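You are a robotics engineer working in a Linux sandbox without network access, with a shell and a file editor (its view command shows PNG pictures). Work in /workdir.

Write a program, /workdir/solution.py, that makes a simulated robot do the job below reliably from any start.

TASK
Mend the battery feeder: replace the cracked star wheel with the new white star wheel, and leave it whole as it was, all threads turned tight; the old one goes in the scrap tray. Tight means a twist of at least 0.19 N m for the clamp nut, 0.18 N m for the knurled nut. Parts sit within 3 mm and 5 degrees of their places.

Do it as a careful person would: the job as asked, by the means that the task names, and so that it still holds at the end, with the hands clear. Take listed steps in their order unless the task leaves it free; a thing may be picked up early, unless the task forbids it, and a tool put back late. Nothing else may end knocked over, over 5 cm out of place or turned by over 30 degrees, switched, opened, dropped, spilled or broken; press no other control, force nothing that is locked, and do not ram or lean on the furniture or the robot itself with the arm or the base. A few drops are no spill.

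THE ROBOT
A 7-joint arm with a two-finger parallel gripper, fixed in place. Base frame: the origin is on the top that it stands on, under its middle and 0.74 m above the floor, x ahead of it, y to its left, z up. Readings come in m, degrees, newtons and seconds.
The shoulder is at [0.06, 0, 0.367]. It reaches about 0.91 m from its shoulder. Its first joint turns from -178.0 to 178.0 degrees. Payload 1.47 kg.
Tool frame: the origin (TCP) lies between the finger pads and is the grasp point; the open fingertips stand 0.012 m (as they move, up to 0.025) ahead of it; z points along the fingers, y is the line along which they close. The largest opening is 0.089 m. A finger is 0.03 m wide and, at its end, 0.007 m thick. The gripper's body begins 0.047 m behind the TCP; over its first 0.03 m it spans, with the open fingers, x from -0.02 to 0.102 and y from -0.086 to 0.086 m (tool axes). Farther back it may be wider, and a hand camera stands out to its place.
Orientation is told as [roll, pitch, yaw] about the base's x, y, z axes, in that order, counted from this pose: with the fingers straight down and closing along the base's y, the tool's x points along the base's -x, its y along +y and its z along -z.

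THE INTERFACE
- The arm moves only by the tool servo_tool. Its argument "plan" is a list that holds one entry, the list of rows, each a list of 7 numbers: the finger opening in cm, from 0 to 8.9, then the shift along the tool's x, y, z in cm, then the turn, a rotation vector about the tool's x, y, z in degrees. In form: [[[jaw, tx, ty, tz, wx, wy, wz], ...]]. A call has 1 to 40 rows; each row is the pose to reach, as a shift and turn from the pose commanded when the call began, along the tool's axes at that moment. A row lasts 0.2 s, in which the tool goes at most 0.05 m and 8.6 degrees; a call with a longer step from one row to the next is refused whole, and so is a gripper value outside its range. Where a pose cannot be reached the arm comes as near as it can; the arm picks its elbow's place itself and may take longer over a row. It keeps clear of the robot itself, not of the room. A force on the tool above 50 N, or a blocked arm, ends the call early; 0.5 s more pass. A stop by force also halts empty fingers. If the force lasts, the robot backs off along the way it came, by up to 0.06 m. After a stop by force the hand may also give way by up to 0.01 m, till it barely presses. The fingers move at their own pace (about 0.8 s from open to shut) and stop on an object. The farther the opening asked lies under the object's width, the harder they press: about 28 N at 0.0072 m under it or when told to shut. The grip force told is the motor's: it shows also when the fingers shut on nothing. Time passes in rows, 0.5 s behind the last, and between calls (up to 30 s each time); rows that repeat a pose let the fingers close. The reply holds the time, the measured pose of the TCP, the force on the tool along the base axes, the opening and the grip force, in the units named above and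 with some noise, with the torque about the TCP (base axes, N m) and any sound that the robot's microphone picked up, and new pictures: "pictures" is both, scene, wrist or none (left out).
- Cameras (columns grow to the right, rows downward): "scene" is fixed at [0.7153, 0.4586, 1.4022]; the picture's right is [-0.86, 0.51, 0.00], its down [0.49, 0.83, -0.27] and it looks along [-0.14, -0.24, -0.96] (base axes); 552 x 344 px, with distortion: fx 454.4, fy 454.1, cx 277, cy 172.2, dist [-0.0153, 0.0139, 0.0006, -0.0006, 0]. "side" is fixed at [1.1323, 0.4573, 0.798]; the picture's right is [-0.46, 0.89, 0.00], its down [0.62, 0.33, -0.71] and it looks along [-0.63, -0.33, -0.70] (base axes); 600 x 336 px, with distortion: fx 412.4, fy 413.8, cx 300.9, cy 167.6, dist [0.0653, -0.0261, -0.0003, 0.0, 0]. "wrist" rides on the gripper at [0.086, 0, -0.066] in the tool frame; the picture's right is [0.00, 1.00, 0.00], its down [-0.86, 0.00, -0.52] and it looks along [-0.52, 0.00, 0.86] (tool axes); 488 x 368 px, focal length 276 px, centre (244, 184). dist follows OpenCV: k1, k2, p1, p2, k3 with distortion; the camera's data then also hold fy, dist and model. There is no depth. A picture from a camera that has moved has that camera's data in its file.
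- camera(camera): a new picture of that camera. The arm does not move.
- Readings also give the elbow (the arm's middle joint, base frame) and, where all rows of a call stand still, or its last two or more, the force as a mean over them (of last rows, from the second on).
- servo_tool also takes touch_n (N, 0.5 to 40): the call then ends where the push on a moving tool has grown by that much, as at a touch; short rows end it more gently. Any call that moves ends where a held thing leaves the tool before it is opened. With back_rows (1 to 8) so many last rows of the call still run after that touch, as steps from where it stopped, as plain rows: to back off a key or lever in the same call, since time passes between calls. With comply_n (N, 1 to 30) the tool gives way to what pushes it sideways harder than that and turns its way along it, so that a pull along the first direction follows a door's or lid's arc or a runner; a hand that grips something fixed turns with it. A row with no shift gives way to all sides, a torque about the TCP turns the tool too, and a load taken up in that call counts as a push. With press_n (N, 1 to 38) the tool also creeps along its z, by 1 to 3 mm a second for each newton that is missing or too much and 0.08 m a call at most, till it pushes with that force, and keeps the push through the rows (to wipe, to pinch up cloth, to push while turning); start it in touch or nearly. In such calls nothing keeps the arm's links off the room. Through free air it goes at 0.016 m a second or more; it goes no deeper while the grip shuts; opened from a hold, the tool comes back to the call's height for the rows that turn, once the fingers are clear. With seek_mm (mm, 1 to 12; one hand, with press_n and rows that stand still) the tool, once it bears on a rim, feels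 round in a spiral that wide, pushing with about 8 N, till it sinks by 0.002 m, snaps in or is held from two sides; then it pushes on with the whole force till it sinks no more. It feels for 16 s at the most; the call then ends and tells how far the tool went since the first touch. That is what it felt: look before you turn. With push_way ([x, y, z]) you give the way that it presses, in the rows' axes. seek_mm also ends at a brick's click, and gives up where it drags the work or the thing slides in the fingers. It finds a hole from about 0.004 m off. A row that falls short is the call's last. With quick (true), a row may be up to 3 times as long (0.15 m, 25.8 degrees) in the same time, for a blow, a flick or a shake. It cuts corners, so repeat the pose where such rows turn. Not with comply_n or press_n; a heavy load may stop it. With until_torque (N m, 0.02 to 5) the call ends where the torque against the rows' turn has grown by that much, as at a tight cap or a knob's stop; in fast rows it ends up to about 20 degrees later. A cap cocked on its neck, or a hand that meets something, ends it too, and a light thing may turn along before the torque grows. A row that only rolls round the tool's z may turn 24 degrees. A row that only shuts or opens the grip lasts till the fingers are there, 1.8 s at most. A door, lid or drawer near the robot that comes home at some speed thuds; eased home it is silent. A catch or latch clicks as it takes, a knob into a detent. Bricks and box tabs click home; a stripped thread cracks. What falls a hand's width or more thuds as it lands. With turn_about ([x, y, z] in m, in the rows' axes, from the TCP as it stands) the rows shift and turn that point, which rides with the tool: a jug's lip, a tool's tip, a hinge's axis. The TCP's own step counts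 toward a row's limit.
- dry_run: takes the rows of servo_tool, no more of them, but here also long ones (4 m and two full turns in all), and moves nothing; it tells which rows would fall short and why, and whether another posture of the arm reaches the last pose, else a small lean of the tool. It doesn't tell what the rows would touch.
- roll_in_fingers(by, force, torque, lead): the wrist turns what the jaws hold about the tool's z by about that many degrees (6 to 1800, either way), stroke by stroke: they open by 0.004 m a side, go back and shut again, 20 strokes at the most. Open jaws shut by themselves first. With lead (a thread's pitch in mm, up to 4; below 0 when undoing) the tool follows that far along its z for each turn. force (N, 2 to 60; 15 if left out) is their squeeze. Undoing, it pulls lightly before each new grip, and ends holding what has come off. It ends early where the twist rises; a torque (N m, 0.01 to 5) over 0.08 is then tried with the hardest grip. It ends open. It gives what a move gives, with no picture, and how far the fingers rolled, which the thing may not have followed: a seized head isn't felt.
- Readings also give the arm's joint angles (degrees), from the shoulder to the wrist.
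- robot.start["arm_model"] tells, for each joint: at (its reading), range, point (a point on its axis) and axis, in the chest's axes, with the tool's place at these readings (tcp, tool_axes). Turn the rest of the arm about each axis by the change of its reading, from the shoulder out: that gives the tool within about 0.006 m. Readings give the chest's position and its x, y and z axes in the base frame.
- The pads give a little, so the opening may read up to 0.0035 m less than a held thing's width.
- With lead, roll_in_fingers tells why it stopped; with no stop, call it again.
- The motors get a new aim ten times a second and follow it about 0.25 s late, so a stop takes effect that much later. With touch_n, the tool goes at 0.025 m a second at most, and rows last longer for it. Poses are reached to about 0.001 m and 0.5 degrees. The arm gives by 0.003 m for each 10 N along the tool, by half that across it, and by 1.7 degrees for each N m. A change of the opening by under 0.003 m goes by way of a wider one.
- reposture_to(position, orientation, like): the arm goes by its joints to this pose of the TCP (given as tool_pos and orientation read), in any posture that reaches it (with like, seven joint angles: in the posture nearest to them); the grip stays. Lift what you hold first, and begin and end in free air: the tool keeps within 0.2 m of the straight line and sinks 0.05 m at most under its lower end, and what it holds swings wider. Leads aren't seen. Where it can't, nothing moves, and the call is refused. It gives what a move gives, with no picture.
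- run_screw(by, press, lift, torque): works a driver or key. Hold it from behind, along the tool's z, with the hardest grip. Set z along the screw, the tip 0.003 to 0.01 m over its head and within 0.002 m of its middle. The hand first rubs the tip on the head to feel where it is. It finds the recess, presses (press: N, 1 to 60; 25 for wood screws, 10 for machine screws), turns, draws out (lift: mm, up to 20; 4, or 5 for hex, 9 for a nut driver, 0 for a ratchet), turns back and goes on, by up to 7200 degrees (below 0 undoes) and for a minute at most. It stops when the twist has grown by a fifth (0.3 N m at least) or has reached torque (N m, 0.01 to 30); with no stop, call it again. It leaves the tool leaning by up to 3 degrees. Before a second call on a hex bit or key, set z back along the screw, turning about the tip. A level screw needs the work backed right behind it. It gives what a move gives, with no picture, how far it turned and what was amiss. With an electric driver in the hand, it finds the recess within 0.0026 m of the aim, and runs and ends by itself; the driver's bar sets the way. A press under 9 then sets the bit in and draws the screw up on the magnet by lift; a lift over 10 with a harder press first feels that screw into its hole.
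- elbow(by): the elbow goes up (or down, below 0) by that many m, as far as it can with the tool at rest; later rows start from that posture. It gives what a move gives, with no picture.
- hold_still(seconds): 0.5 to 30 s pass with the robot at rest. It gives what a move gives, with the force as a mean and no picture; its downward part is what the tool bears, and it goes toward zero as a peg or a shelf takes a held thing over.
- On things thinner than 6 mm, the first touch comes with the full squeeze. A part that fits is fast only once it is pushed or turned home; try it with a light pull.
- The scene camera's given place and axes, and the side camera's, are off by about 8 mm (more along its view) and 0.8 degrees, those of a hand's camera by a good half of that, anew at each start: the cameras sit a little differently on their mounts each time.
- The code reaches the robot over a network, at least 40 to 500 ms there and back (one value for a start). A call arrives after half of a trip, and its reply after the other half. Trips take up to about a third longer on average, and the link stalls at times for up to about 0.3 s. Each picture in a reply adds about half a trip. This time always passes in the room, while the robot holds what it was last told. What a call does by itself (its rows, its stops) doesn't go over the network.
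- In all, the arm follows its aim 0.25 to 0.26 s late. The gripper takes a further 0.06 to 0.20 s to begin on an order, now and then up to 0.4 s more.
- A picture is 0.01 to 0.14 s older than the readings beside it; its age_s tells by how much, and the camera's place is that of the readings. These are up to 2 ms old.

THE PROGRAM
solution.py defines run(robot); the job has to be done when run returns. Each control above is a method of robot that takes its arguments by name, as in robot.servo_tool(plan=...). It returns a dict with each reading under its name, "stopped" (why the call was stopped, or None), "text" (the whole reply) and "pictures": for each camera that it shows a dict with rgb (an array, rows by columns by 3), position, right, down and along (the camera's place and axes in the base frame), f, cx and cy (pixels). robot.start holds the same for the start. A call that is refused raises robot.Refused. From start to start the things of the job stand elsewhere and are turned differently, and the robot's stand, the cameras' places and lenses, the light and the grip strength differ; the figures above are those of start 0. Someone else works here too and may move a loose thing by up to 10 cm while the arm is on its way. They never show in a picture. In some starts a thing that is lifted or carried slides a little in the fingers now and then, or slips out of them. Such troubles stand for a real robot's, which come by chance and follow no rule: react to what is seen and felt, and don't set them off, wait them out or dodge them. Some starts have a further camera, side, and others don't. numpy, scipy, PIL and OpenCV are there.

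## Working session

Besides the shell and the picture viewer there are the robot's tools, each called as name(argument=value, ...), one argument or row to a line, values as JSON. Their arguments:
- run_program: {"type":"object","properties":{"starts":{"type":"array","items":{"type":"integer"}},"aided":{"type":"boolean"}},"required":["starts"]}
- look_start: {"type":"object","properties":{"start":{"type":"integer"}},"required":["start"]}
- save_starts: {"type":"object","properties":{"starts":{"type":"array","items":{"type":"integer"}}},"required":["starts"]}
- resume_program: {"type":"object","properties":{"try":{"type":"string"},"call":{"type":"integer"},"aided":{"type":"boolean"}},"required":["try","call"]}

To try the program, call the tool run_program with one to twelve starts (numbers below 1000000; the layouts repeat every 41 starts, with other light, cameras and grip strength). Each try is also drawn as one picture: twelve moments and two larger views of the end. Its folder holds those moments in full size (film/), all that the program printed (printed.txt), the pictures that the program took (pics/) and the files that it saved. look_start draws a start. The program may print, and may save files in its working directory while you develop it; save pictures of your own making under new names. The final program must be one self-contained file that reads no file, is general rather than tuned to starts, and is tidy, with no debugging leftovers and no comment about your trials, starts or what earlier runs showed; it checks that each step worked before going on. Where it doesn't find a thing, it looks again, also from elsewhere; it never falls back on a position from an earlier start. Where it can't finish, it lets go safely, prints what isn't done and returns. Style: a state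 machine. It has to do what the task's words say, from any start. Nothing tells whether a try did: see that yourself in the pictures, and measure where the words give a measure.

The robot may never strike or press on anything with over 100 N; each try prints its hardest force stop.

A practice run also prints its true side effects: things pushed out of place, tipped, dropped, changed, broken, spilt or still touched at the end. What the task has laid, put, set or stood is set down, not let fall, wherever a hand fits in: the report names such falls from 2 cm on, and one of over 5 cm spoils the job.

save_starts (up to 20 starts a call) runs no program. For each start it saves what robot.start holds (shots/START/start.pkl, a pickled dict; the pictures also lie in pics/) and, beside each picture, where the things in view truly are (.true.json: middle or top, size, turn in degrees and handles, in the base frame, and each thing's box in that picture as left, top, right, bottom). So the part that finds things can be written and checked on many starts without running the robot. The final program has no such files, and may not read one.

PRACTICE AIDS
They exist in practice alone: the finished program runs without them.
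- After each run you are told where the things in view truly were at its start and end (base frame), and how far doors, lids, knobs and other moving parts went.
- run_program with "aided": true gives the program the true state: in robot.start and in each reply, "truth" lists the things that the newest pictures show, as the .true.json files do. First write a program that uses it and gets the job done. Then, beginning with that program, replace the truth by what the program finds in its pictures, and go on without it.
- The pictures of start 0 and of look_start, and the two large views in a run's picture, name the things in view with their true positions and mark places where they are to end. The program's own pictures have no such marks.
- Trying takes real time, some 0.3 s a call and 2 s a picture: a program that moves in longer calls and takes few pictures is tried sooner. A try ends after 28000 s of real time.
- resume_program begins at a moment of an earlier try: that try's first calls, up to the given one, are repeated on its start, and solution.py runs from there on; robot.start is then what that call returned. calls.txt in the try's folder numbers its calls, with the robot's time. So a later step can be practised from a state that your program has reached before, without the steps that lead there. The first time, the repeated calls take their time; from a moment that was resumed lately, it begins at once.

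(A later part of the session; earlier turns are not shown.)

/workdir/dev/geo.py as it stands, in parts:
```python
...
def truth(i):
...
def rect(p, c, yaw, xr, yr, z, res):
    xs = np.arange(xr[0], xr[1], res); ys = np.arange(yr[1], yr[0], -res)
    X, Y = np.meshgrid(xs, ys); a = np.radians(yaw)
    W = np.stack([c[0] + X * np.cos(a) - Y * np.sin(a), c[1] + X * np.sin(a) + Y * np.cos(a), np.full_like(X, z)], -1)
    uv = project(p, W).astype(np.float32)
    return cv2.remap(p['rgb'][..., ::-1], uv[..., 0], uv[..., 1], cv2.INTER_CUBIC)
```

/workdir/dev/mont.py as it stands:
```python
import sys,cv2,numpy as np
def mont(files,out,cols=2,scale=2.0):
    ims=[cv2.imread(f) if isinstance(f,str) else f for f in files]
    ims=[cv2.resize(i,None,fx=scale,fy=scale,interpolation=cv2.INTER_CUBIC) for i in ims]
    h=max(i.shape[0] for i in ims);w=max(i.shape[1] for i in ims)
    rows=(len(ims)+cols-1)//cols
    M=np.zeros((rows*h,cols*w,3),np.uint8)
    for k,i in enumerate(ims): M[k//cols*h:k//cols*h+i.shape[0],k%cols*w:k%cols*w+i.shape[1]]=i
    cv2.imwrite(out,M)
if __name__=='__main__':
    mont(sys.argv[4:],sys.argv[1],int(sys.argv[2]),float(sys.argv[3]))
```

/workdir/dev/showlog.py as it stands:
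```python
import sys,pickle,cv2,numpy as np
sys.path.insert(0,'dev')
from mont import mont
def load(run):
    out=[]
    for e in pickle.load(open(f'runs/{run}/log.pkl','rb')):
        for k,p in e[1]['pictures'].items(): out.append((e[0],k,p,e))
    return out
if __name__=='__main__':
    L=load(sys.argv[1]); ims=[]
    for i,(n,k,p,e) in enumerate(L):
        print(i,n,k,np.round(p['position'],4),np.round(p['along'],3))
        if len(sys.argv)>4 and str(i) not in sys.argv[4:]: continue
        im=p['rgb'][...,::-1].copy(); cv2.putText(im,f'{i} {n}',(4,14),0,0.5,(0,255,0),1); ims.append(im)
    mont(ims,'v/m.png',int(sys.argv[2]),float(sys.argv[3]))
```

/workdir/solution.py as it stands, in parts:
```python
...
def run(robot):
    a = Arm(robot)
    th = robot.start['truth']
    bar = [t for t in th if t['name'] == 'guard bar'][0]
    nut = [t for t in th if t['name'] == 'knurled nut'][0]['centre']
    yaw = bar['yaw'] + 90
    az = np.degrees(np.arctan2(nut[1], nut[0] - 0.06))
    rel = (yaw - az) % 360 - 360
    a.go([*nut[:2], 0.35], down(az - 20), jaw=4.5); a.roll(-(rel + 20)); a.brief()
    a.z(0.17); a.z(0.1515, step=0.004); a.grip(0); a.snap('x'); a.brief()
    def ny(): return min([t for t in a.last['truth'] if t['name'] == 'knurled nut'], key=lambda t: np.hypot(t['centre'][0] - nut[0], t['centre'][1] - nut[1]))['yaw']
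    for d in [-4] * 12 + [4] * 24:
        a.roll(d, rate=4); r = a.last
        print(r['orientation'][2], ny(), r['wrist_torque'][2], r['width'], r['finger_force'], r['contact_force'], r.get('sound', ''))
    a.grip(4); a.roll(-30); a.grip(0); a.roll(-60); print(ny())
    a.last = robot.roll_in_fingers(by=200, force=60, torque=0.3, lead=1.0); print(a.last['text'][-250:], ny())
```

View /workdir/v/a.png

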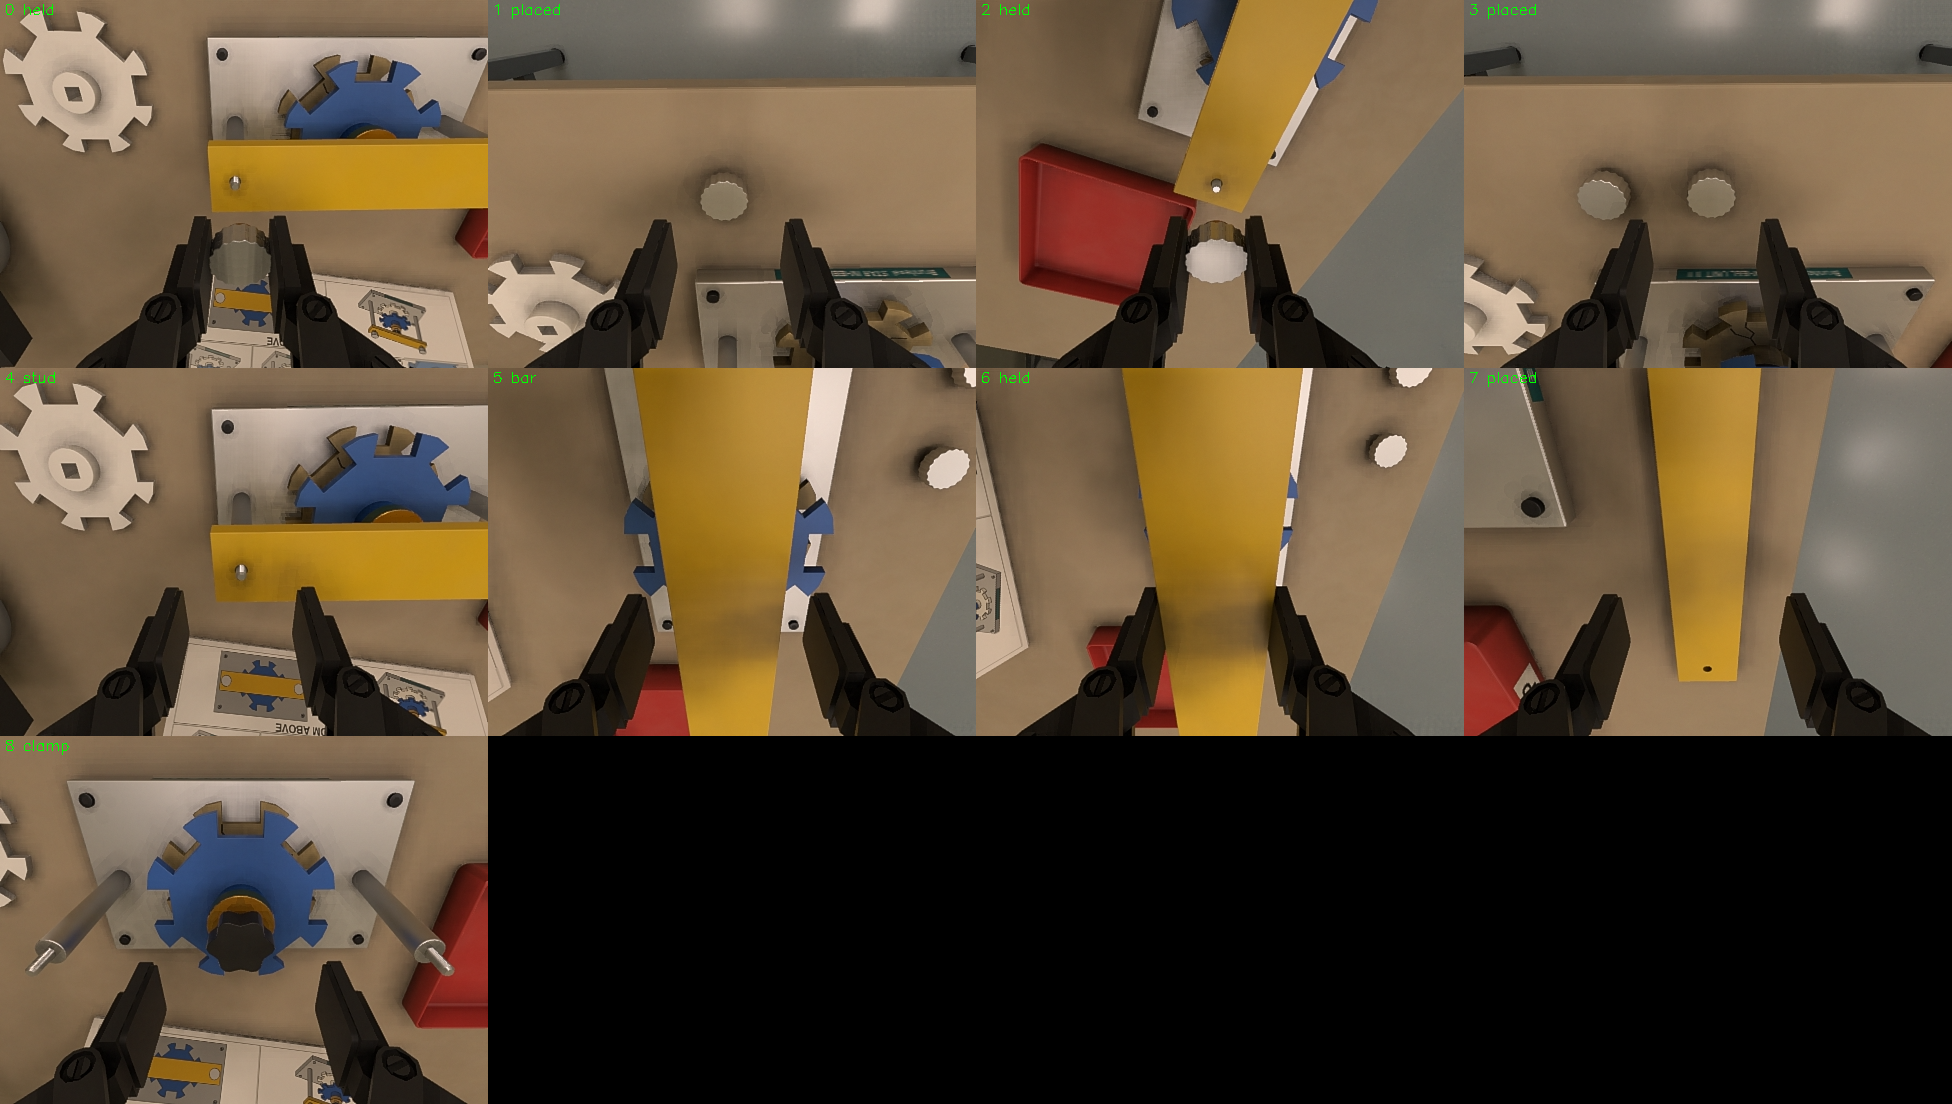

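View /workdir/v/b.png

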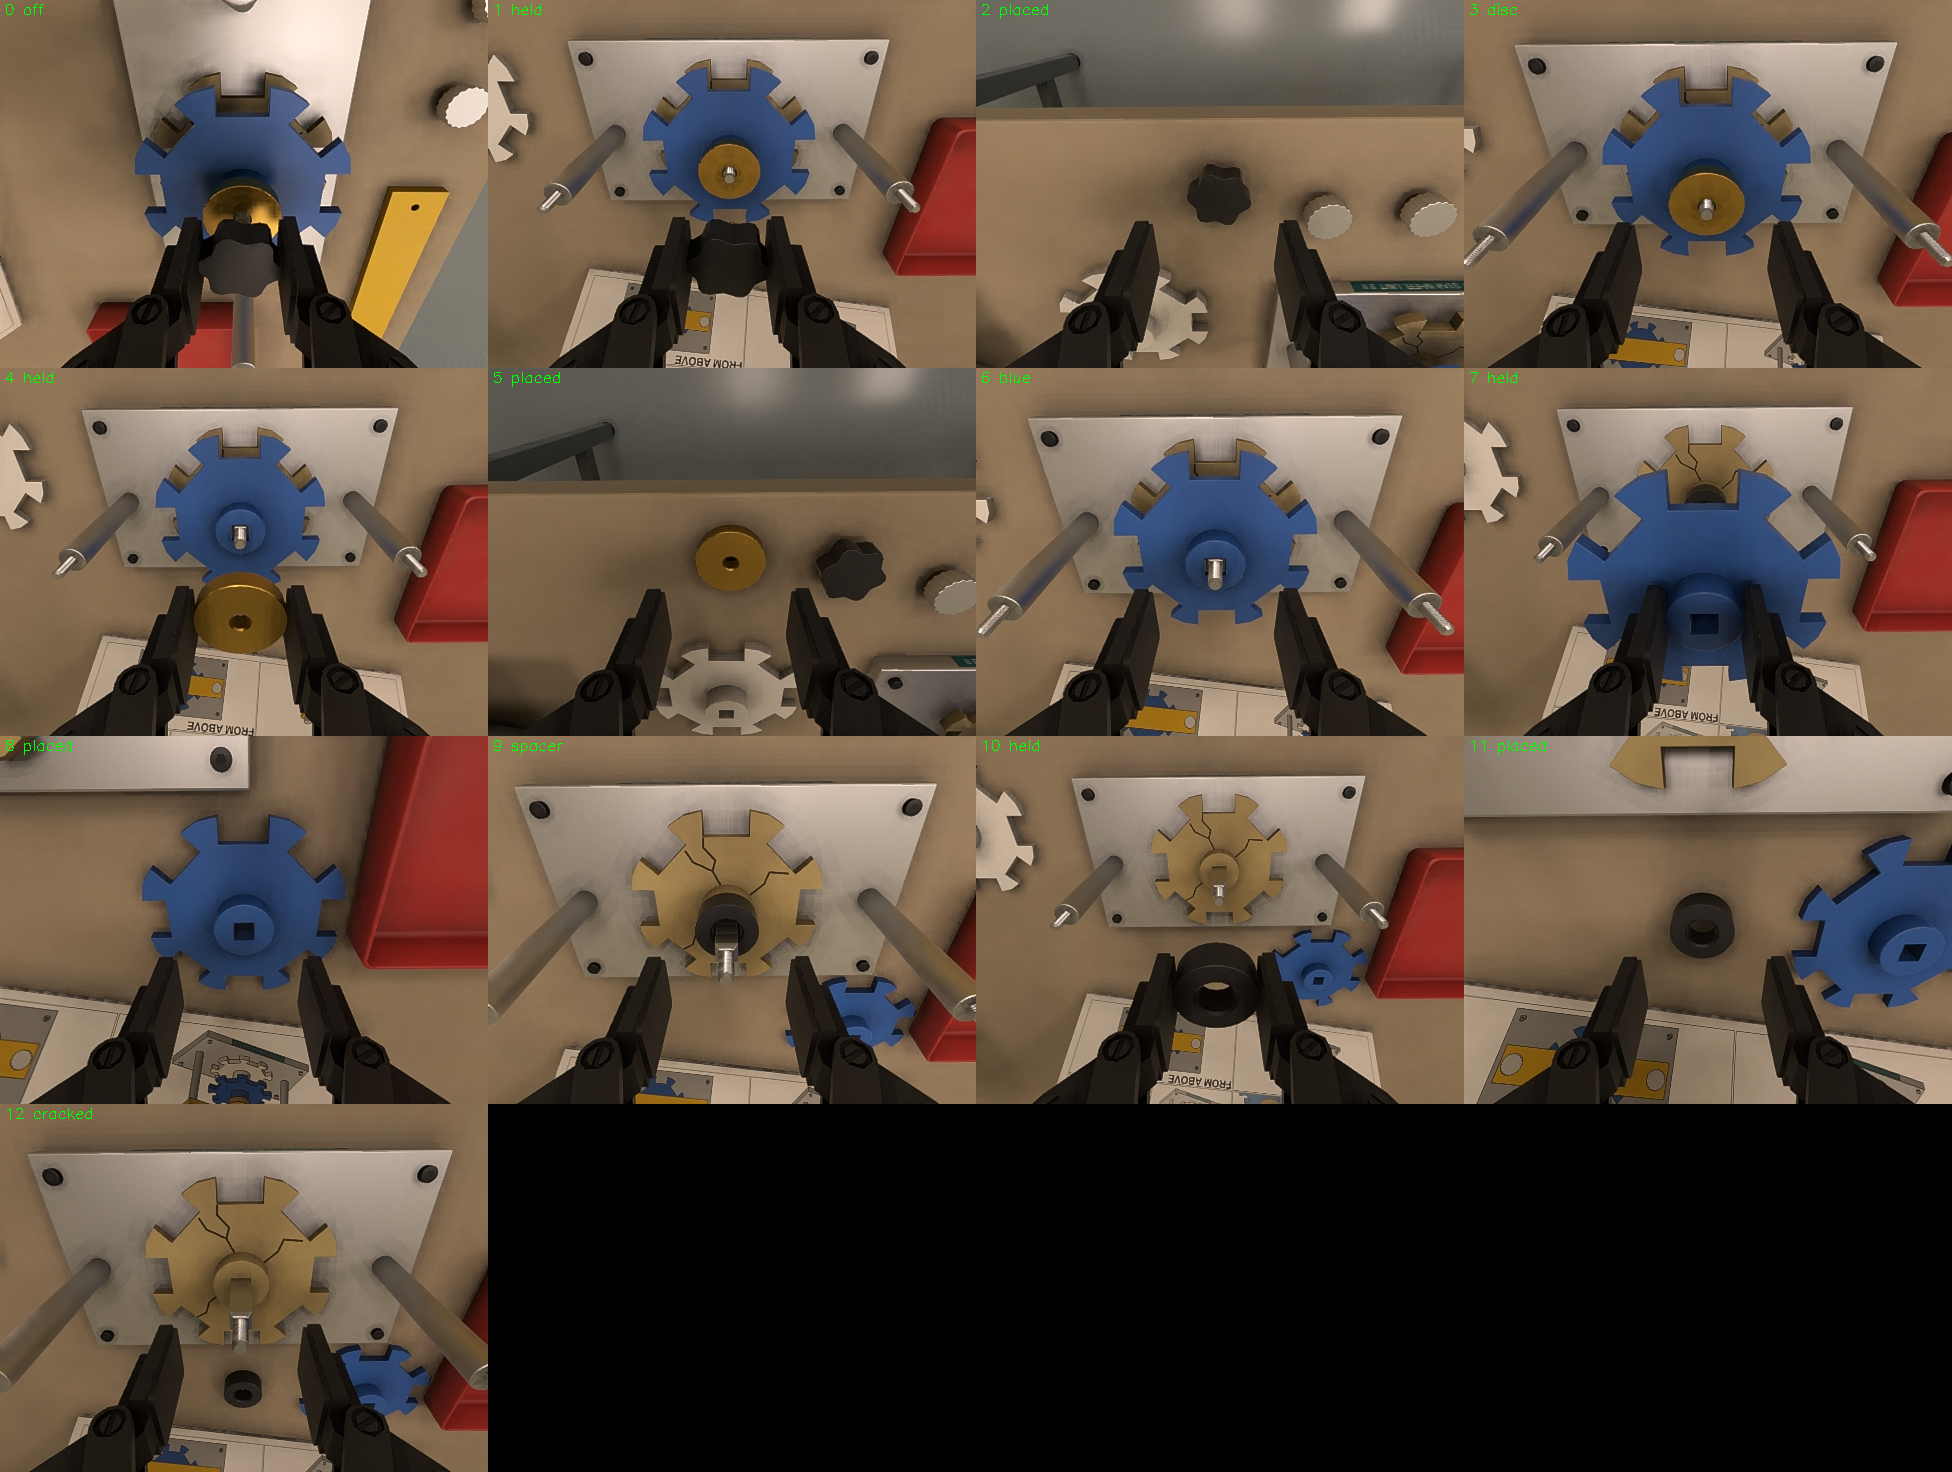

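View /workdir/v/c.png

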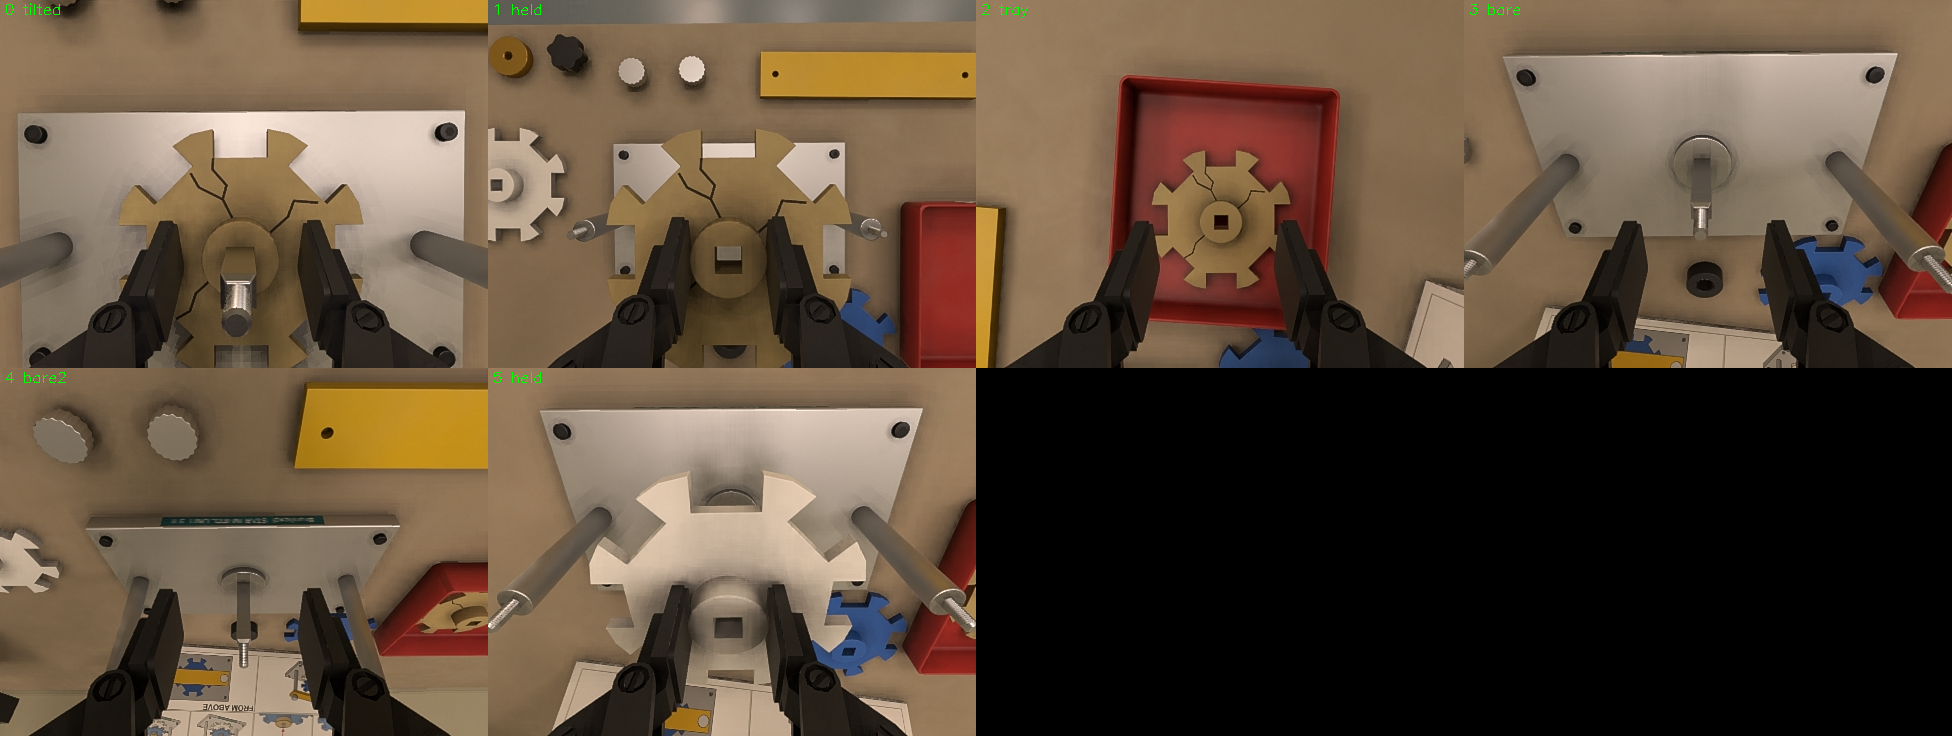

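```bash
cd /workdir; python3 - <<'E'
import sys,pickle,numpy as np,cv2
sys.path.insert(0,'dev')
from geo import *
from mont import mont
ims=[];S={}
for i in range(40):
    s=pickle.load(open(f'shots/{i}/start.pkl','rb')); t=truth(i)
    for n,v in t.items(): S.setdefault(n,set()).add((tuple(v['size']), v.get('centre',v.get('top'))[2]))
    S.setdefault('chest',set()).add(tuple(np.round(s['chest position'],2)))
    b=t['guard bar']
    im=rect(s['pictures']['scene'],b['centre'],b['yaw'],(-.75,.75),(-.35,.55),0,0.004)
    cv2.putText(im,f"{i} {b['yaw']}",(4,14),0,0.5,(0,255,0),1)
    ims.append(im)
for k,v in S.items(): print(k,v)
print(t['guard bar'])
mont(ims,'v/m.png',5,1.0)
E
```

```text
white {((0.125, 0.125, 0.022), 0.011)}
blue {((0.125, 0.125, 0.022), 0.069)}
clamp disc {((0.042, 0.04, 0.01), 0.085)}
guard bar {((0.236, 0.048, 0.01), 0.12)}
knurled nut {((0.028, 0.028, 0.019), 0.134)}
cracked star wheel {((0.125, 0.125, 0.022), 0.031)}
scrap tray {((0.194, 0.174), 0.004), ((0.2, 0.18, 0.035), 0.018)}
chest {(np.float64(0.0), np.float64(-0.0), np.float64(0.37))}
clamp nut {((0.036, 0.036, 0.022), 0.102)}
leaflet {((0.42, 0.193, 0.265), 0.133)}
{'name': 'guard bar', 'centre': [0.332, -0.445, 0.12], 'size': [0.236, 0.048, 0.01], 'yaw': -45.0, 'tilt': 0, 'foot_top_z': [0.115, 0.125], 'box': [253, 150, 331, 225]}
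```

View /workdir/v/m.png

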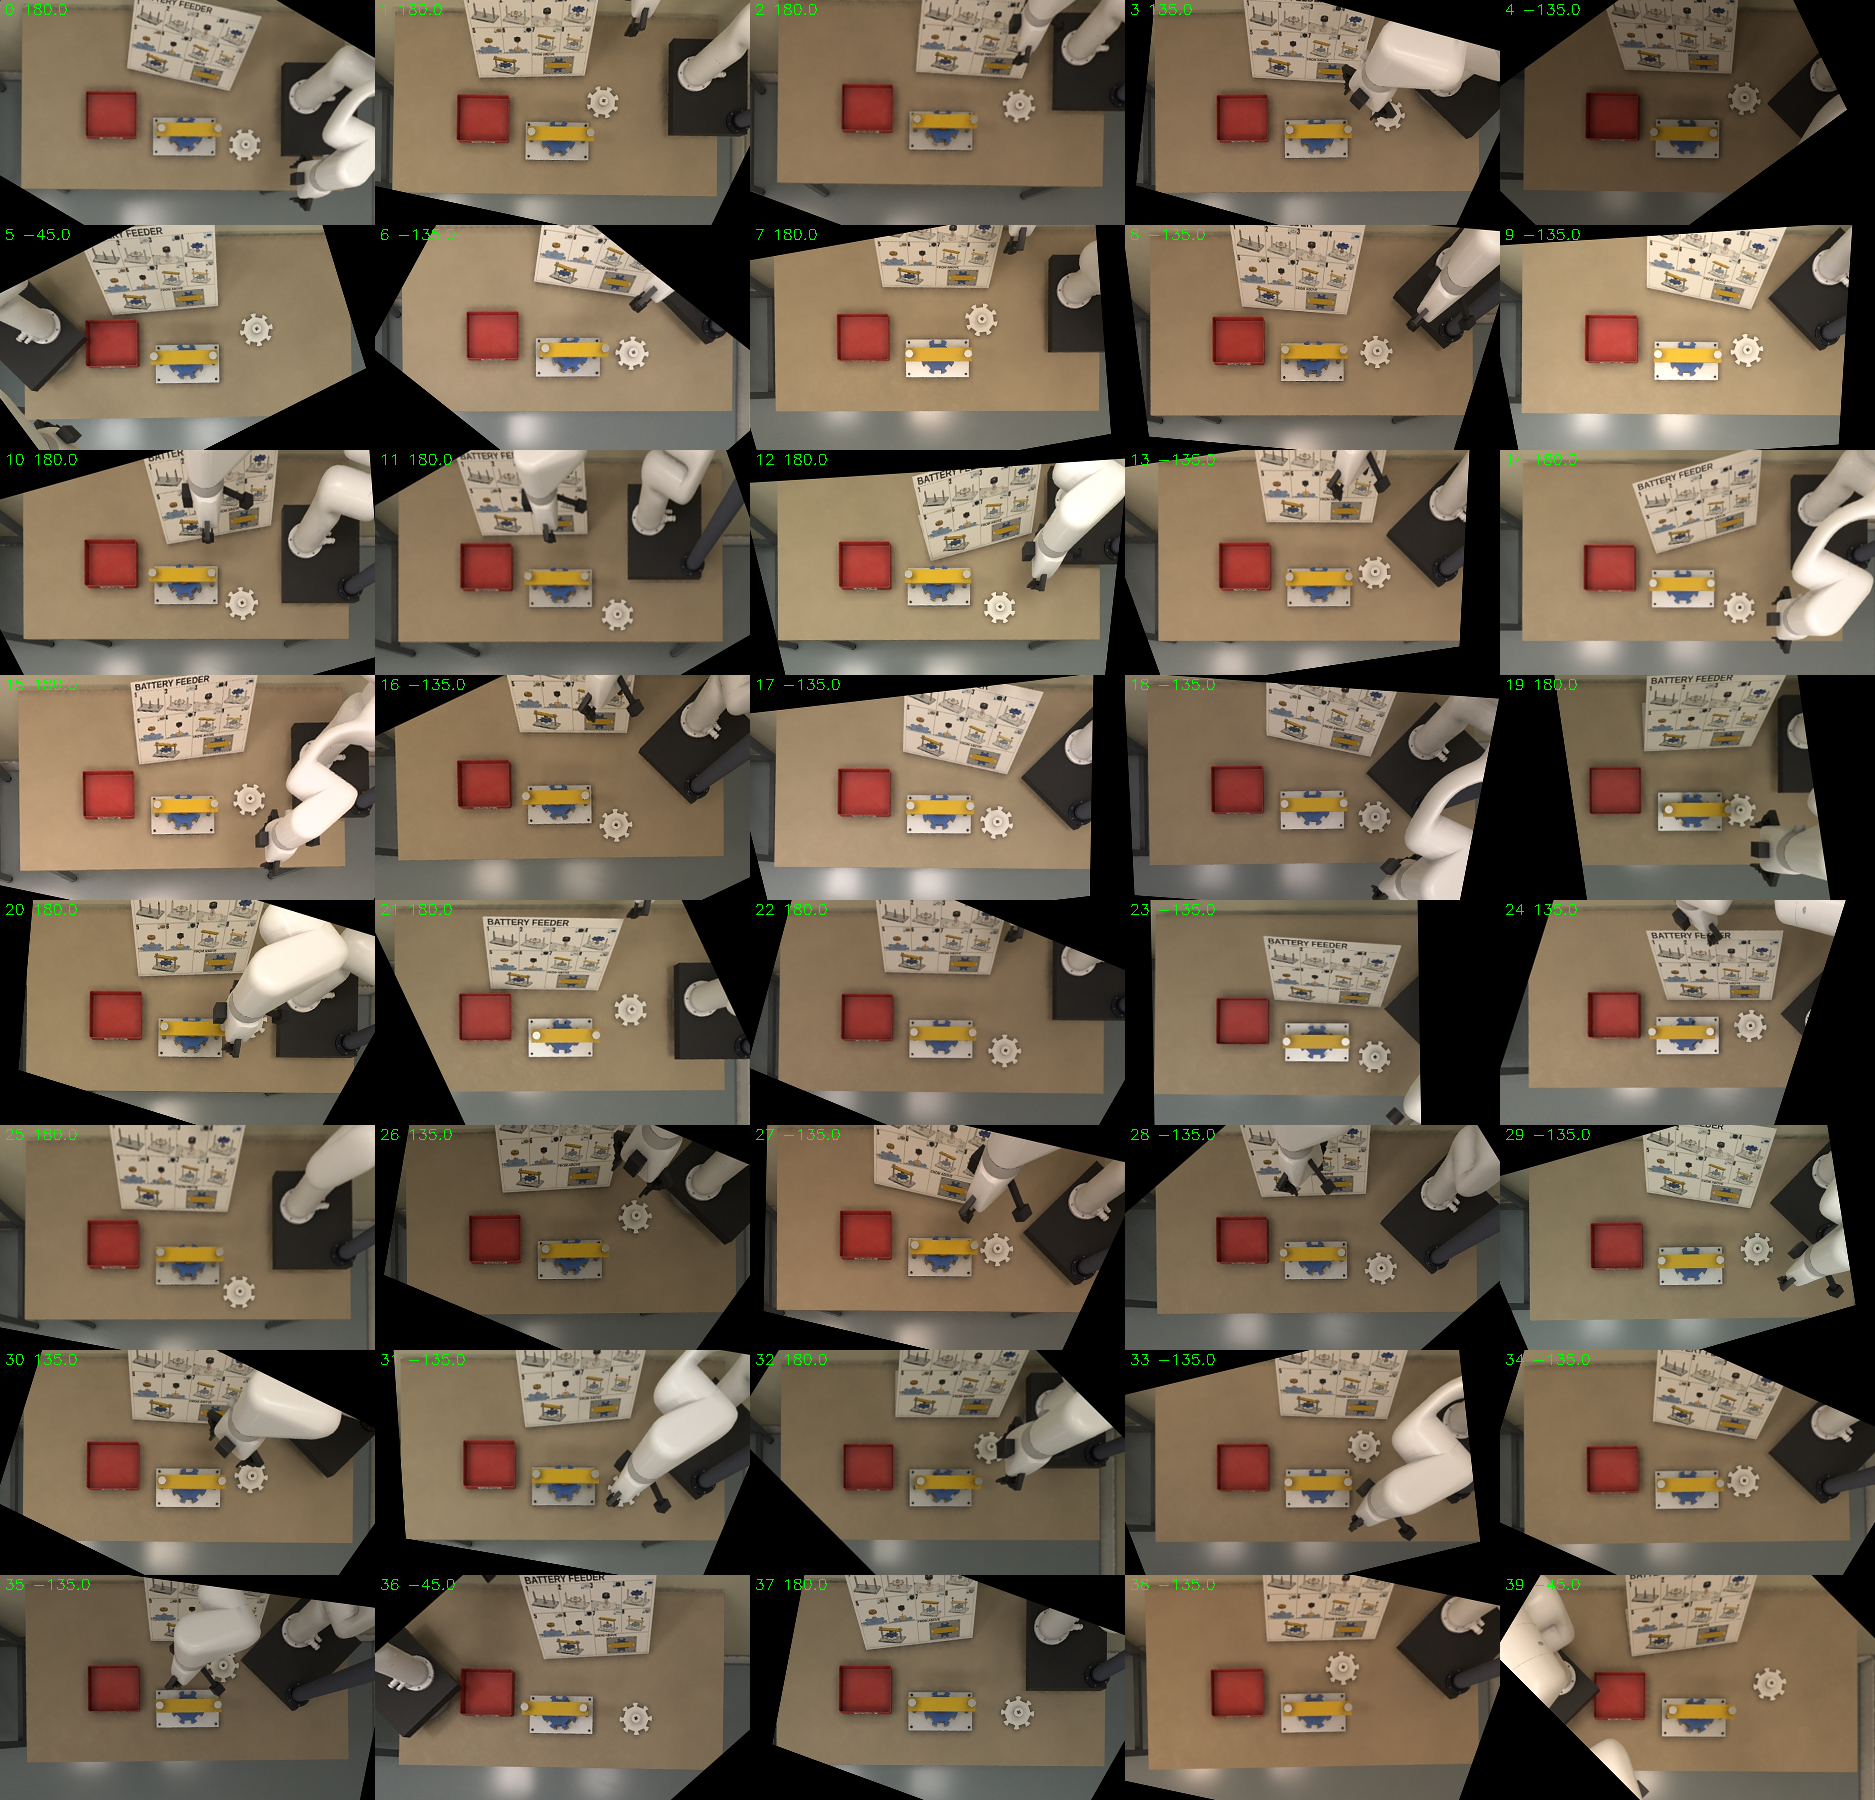

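```bash
cd /workdir; df -h . | tail -1; ls runs/009_start0 runs/009_start0/pics | head -30; python3 - <<'E'
import sys,pickle,numpy as np,cv2
sys.path.insert(0,'dev')
from showlog import load
from mont import mont
def crop(run,i,cx,cy,h=60):
    p=load(run)[i][2]['rgb'][...,::-1]
    p=cv2.copyMakeBorder(p,h,h,h,h,0)
    return (255*(p[cy:cy+2*h,cx:cx+2*h]/255.)**0.7).astype(np.uint8)
ims=[crop('009_start0',1,243,255),crop('009_start0',2,243,195),crop('009_start0',4,243,245),crop('009_start0',10,243,250),
 crop('005_start0',0,243,250),crop('005_start0',2,243,250),crop('005_start0',3,243,195),crop('010_start0',4,70,70),
 crop('003_start0',6,243,290),crop('003_start0',1,243,180),crop('003_start0',1,300,120),crop('010_start0',0,60,130)]
mont(ims,'v/m.png',4,4.0)
E
```

```text
/dev/vda        252G  1.6G   80G   2% /
runs/009_start0:
calls.txt
film
film.png
log.pkl
pics
printed.txt
solution.py

runs/009_start0/pics:
125_wrist.json
125_wrist.png
130_wrist.json
130_wrist.png
137_wrist.json
137_wrist.png
141_wrist.json
141_wrist.png
146_wrist.json
146_wrist.png
152_wrist.json
152_wrist.png
157_wrist.json
157_wrist.png
162_wrist.json
162_wrist.png
168_wrist.json
168_wrist.png
172_wrist.json
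172_wrist.png
```

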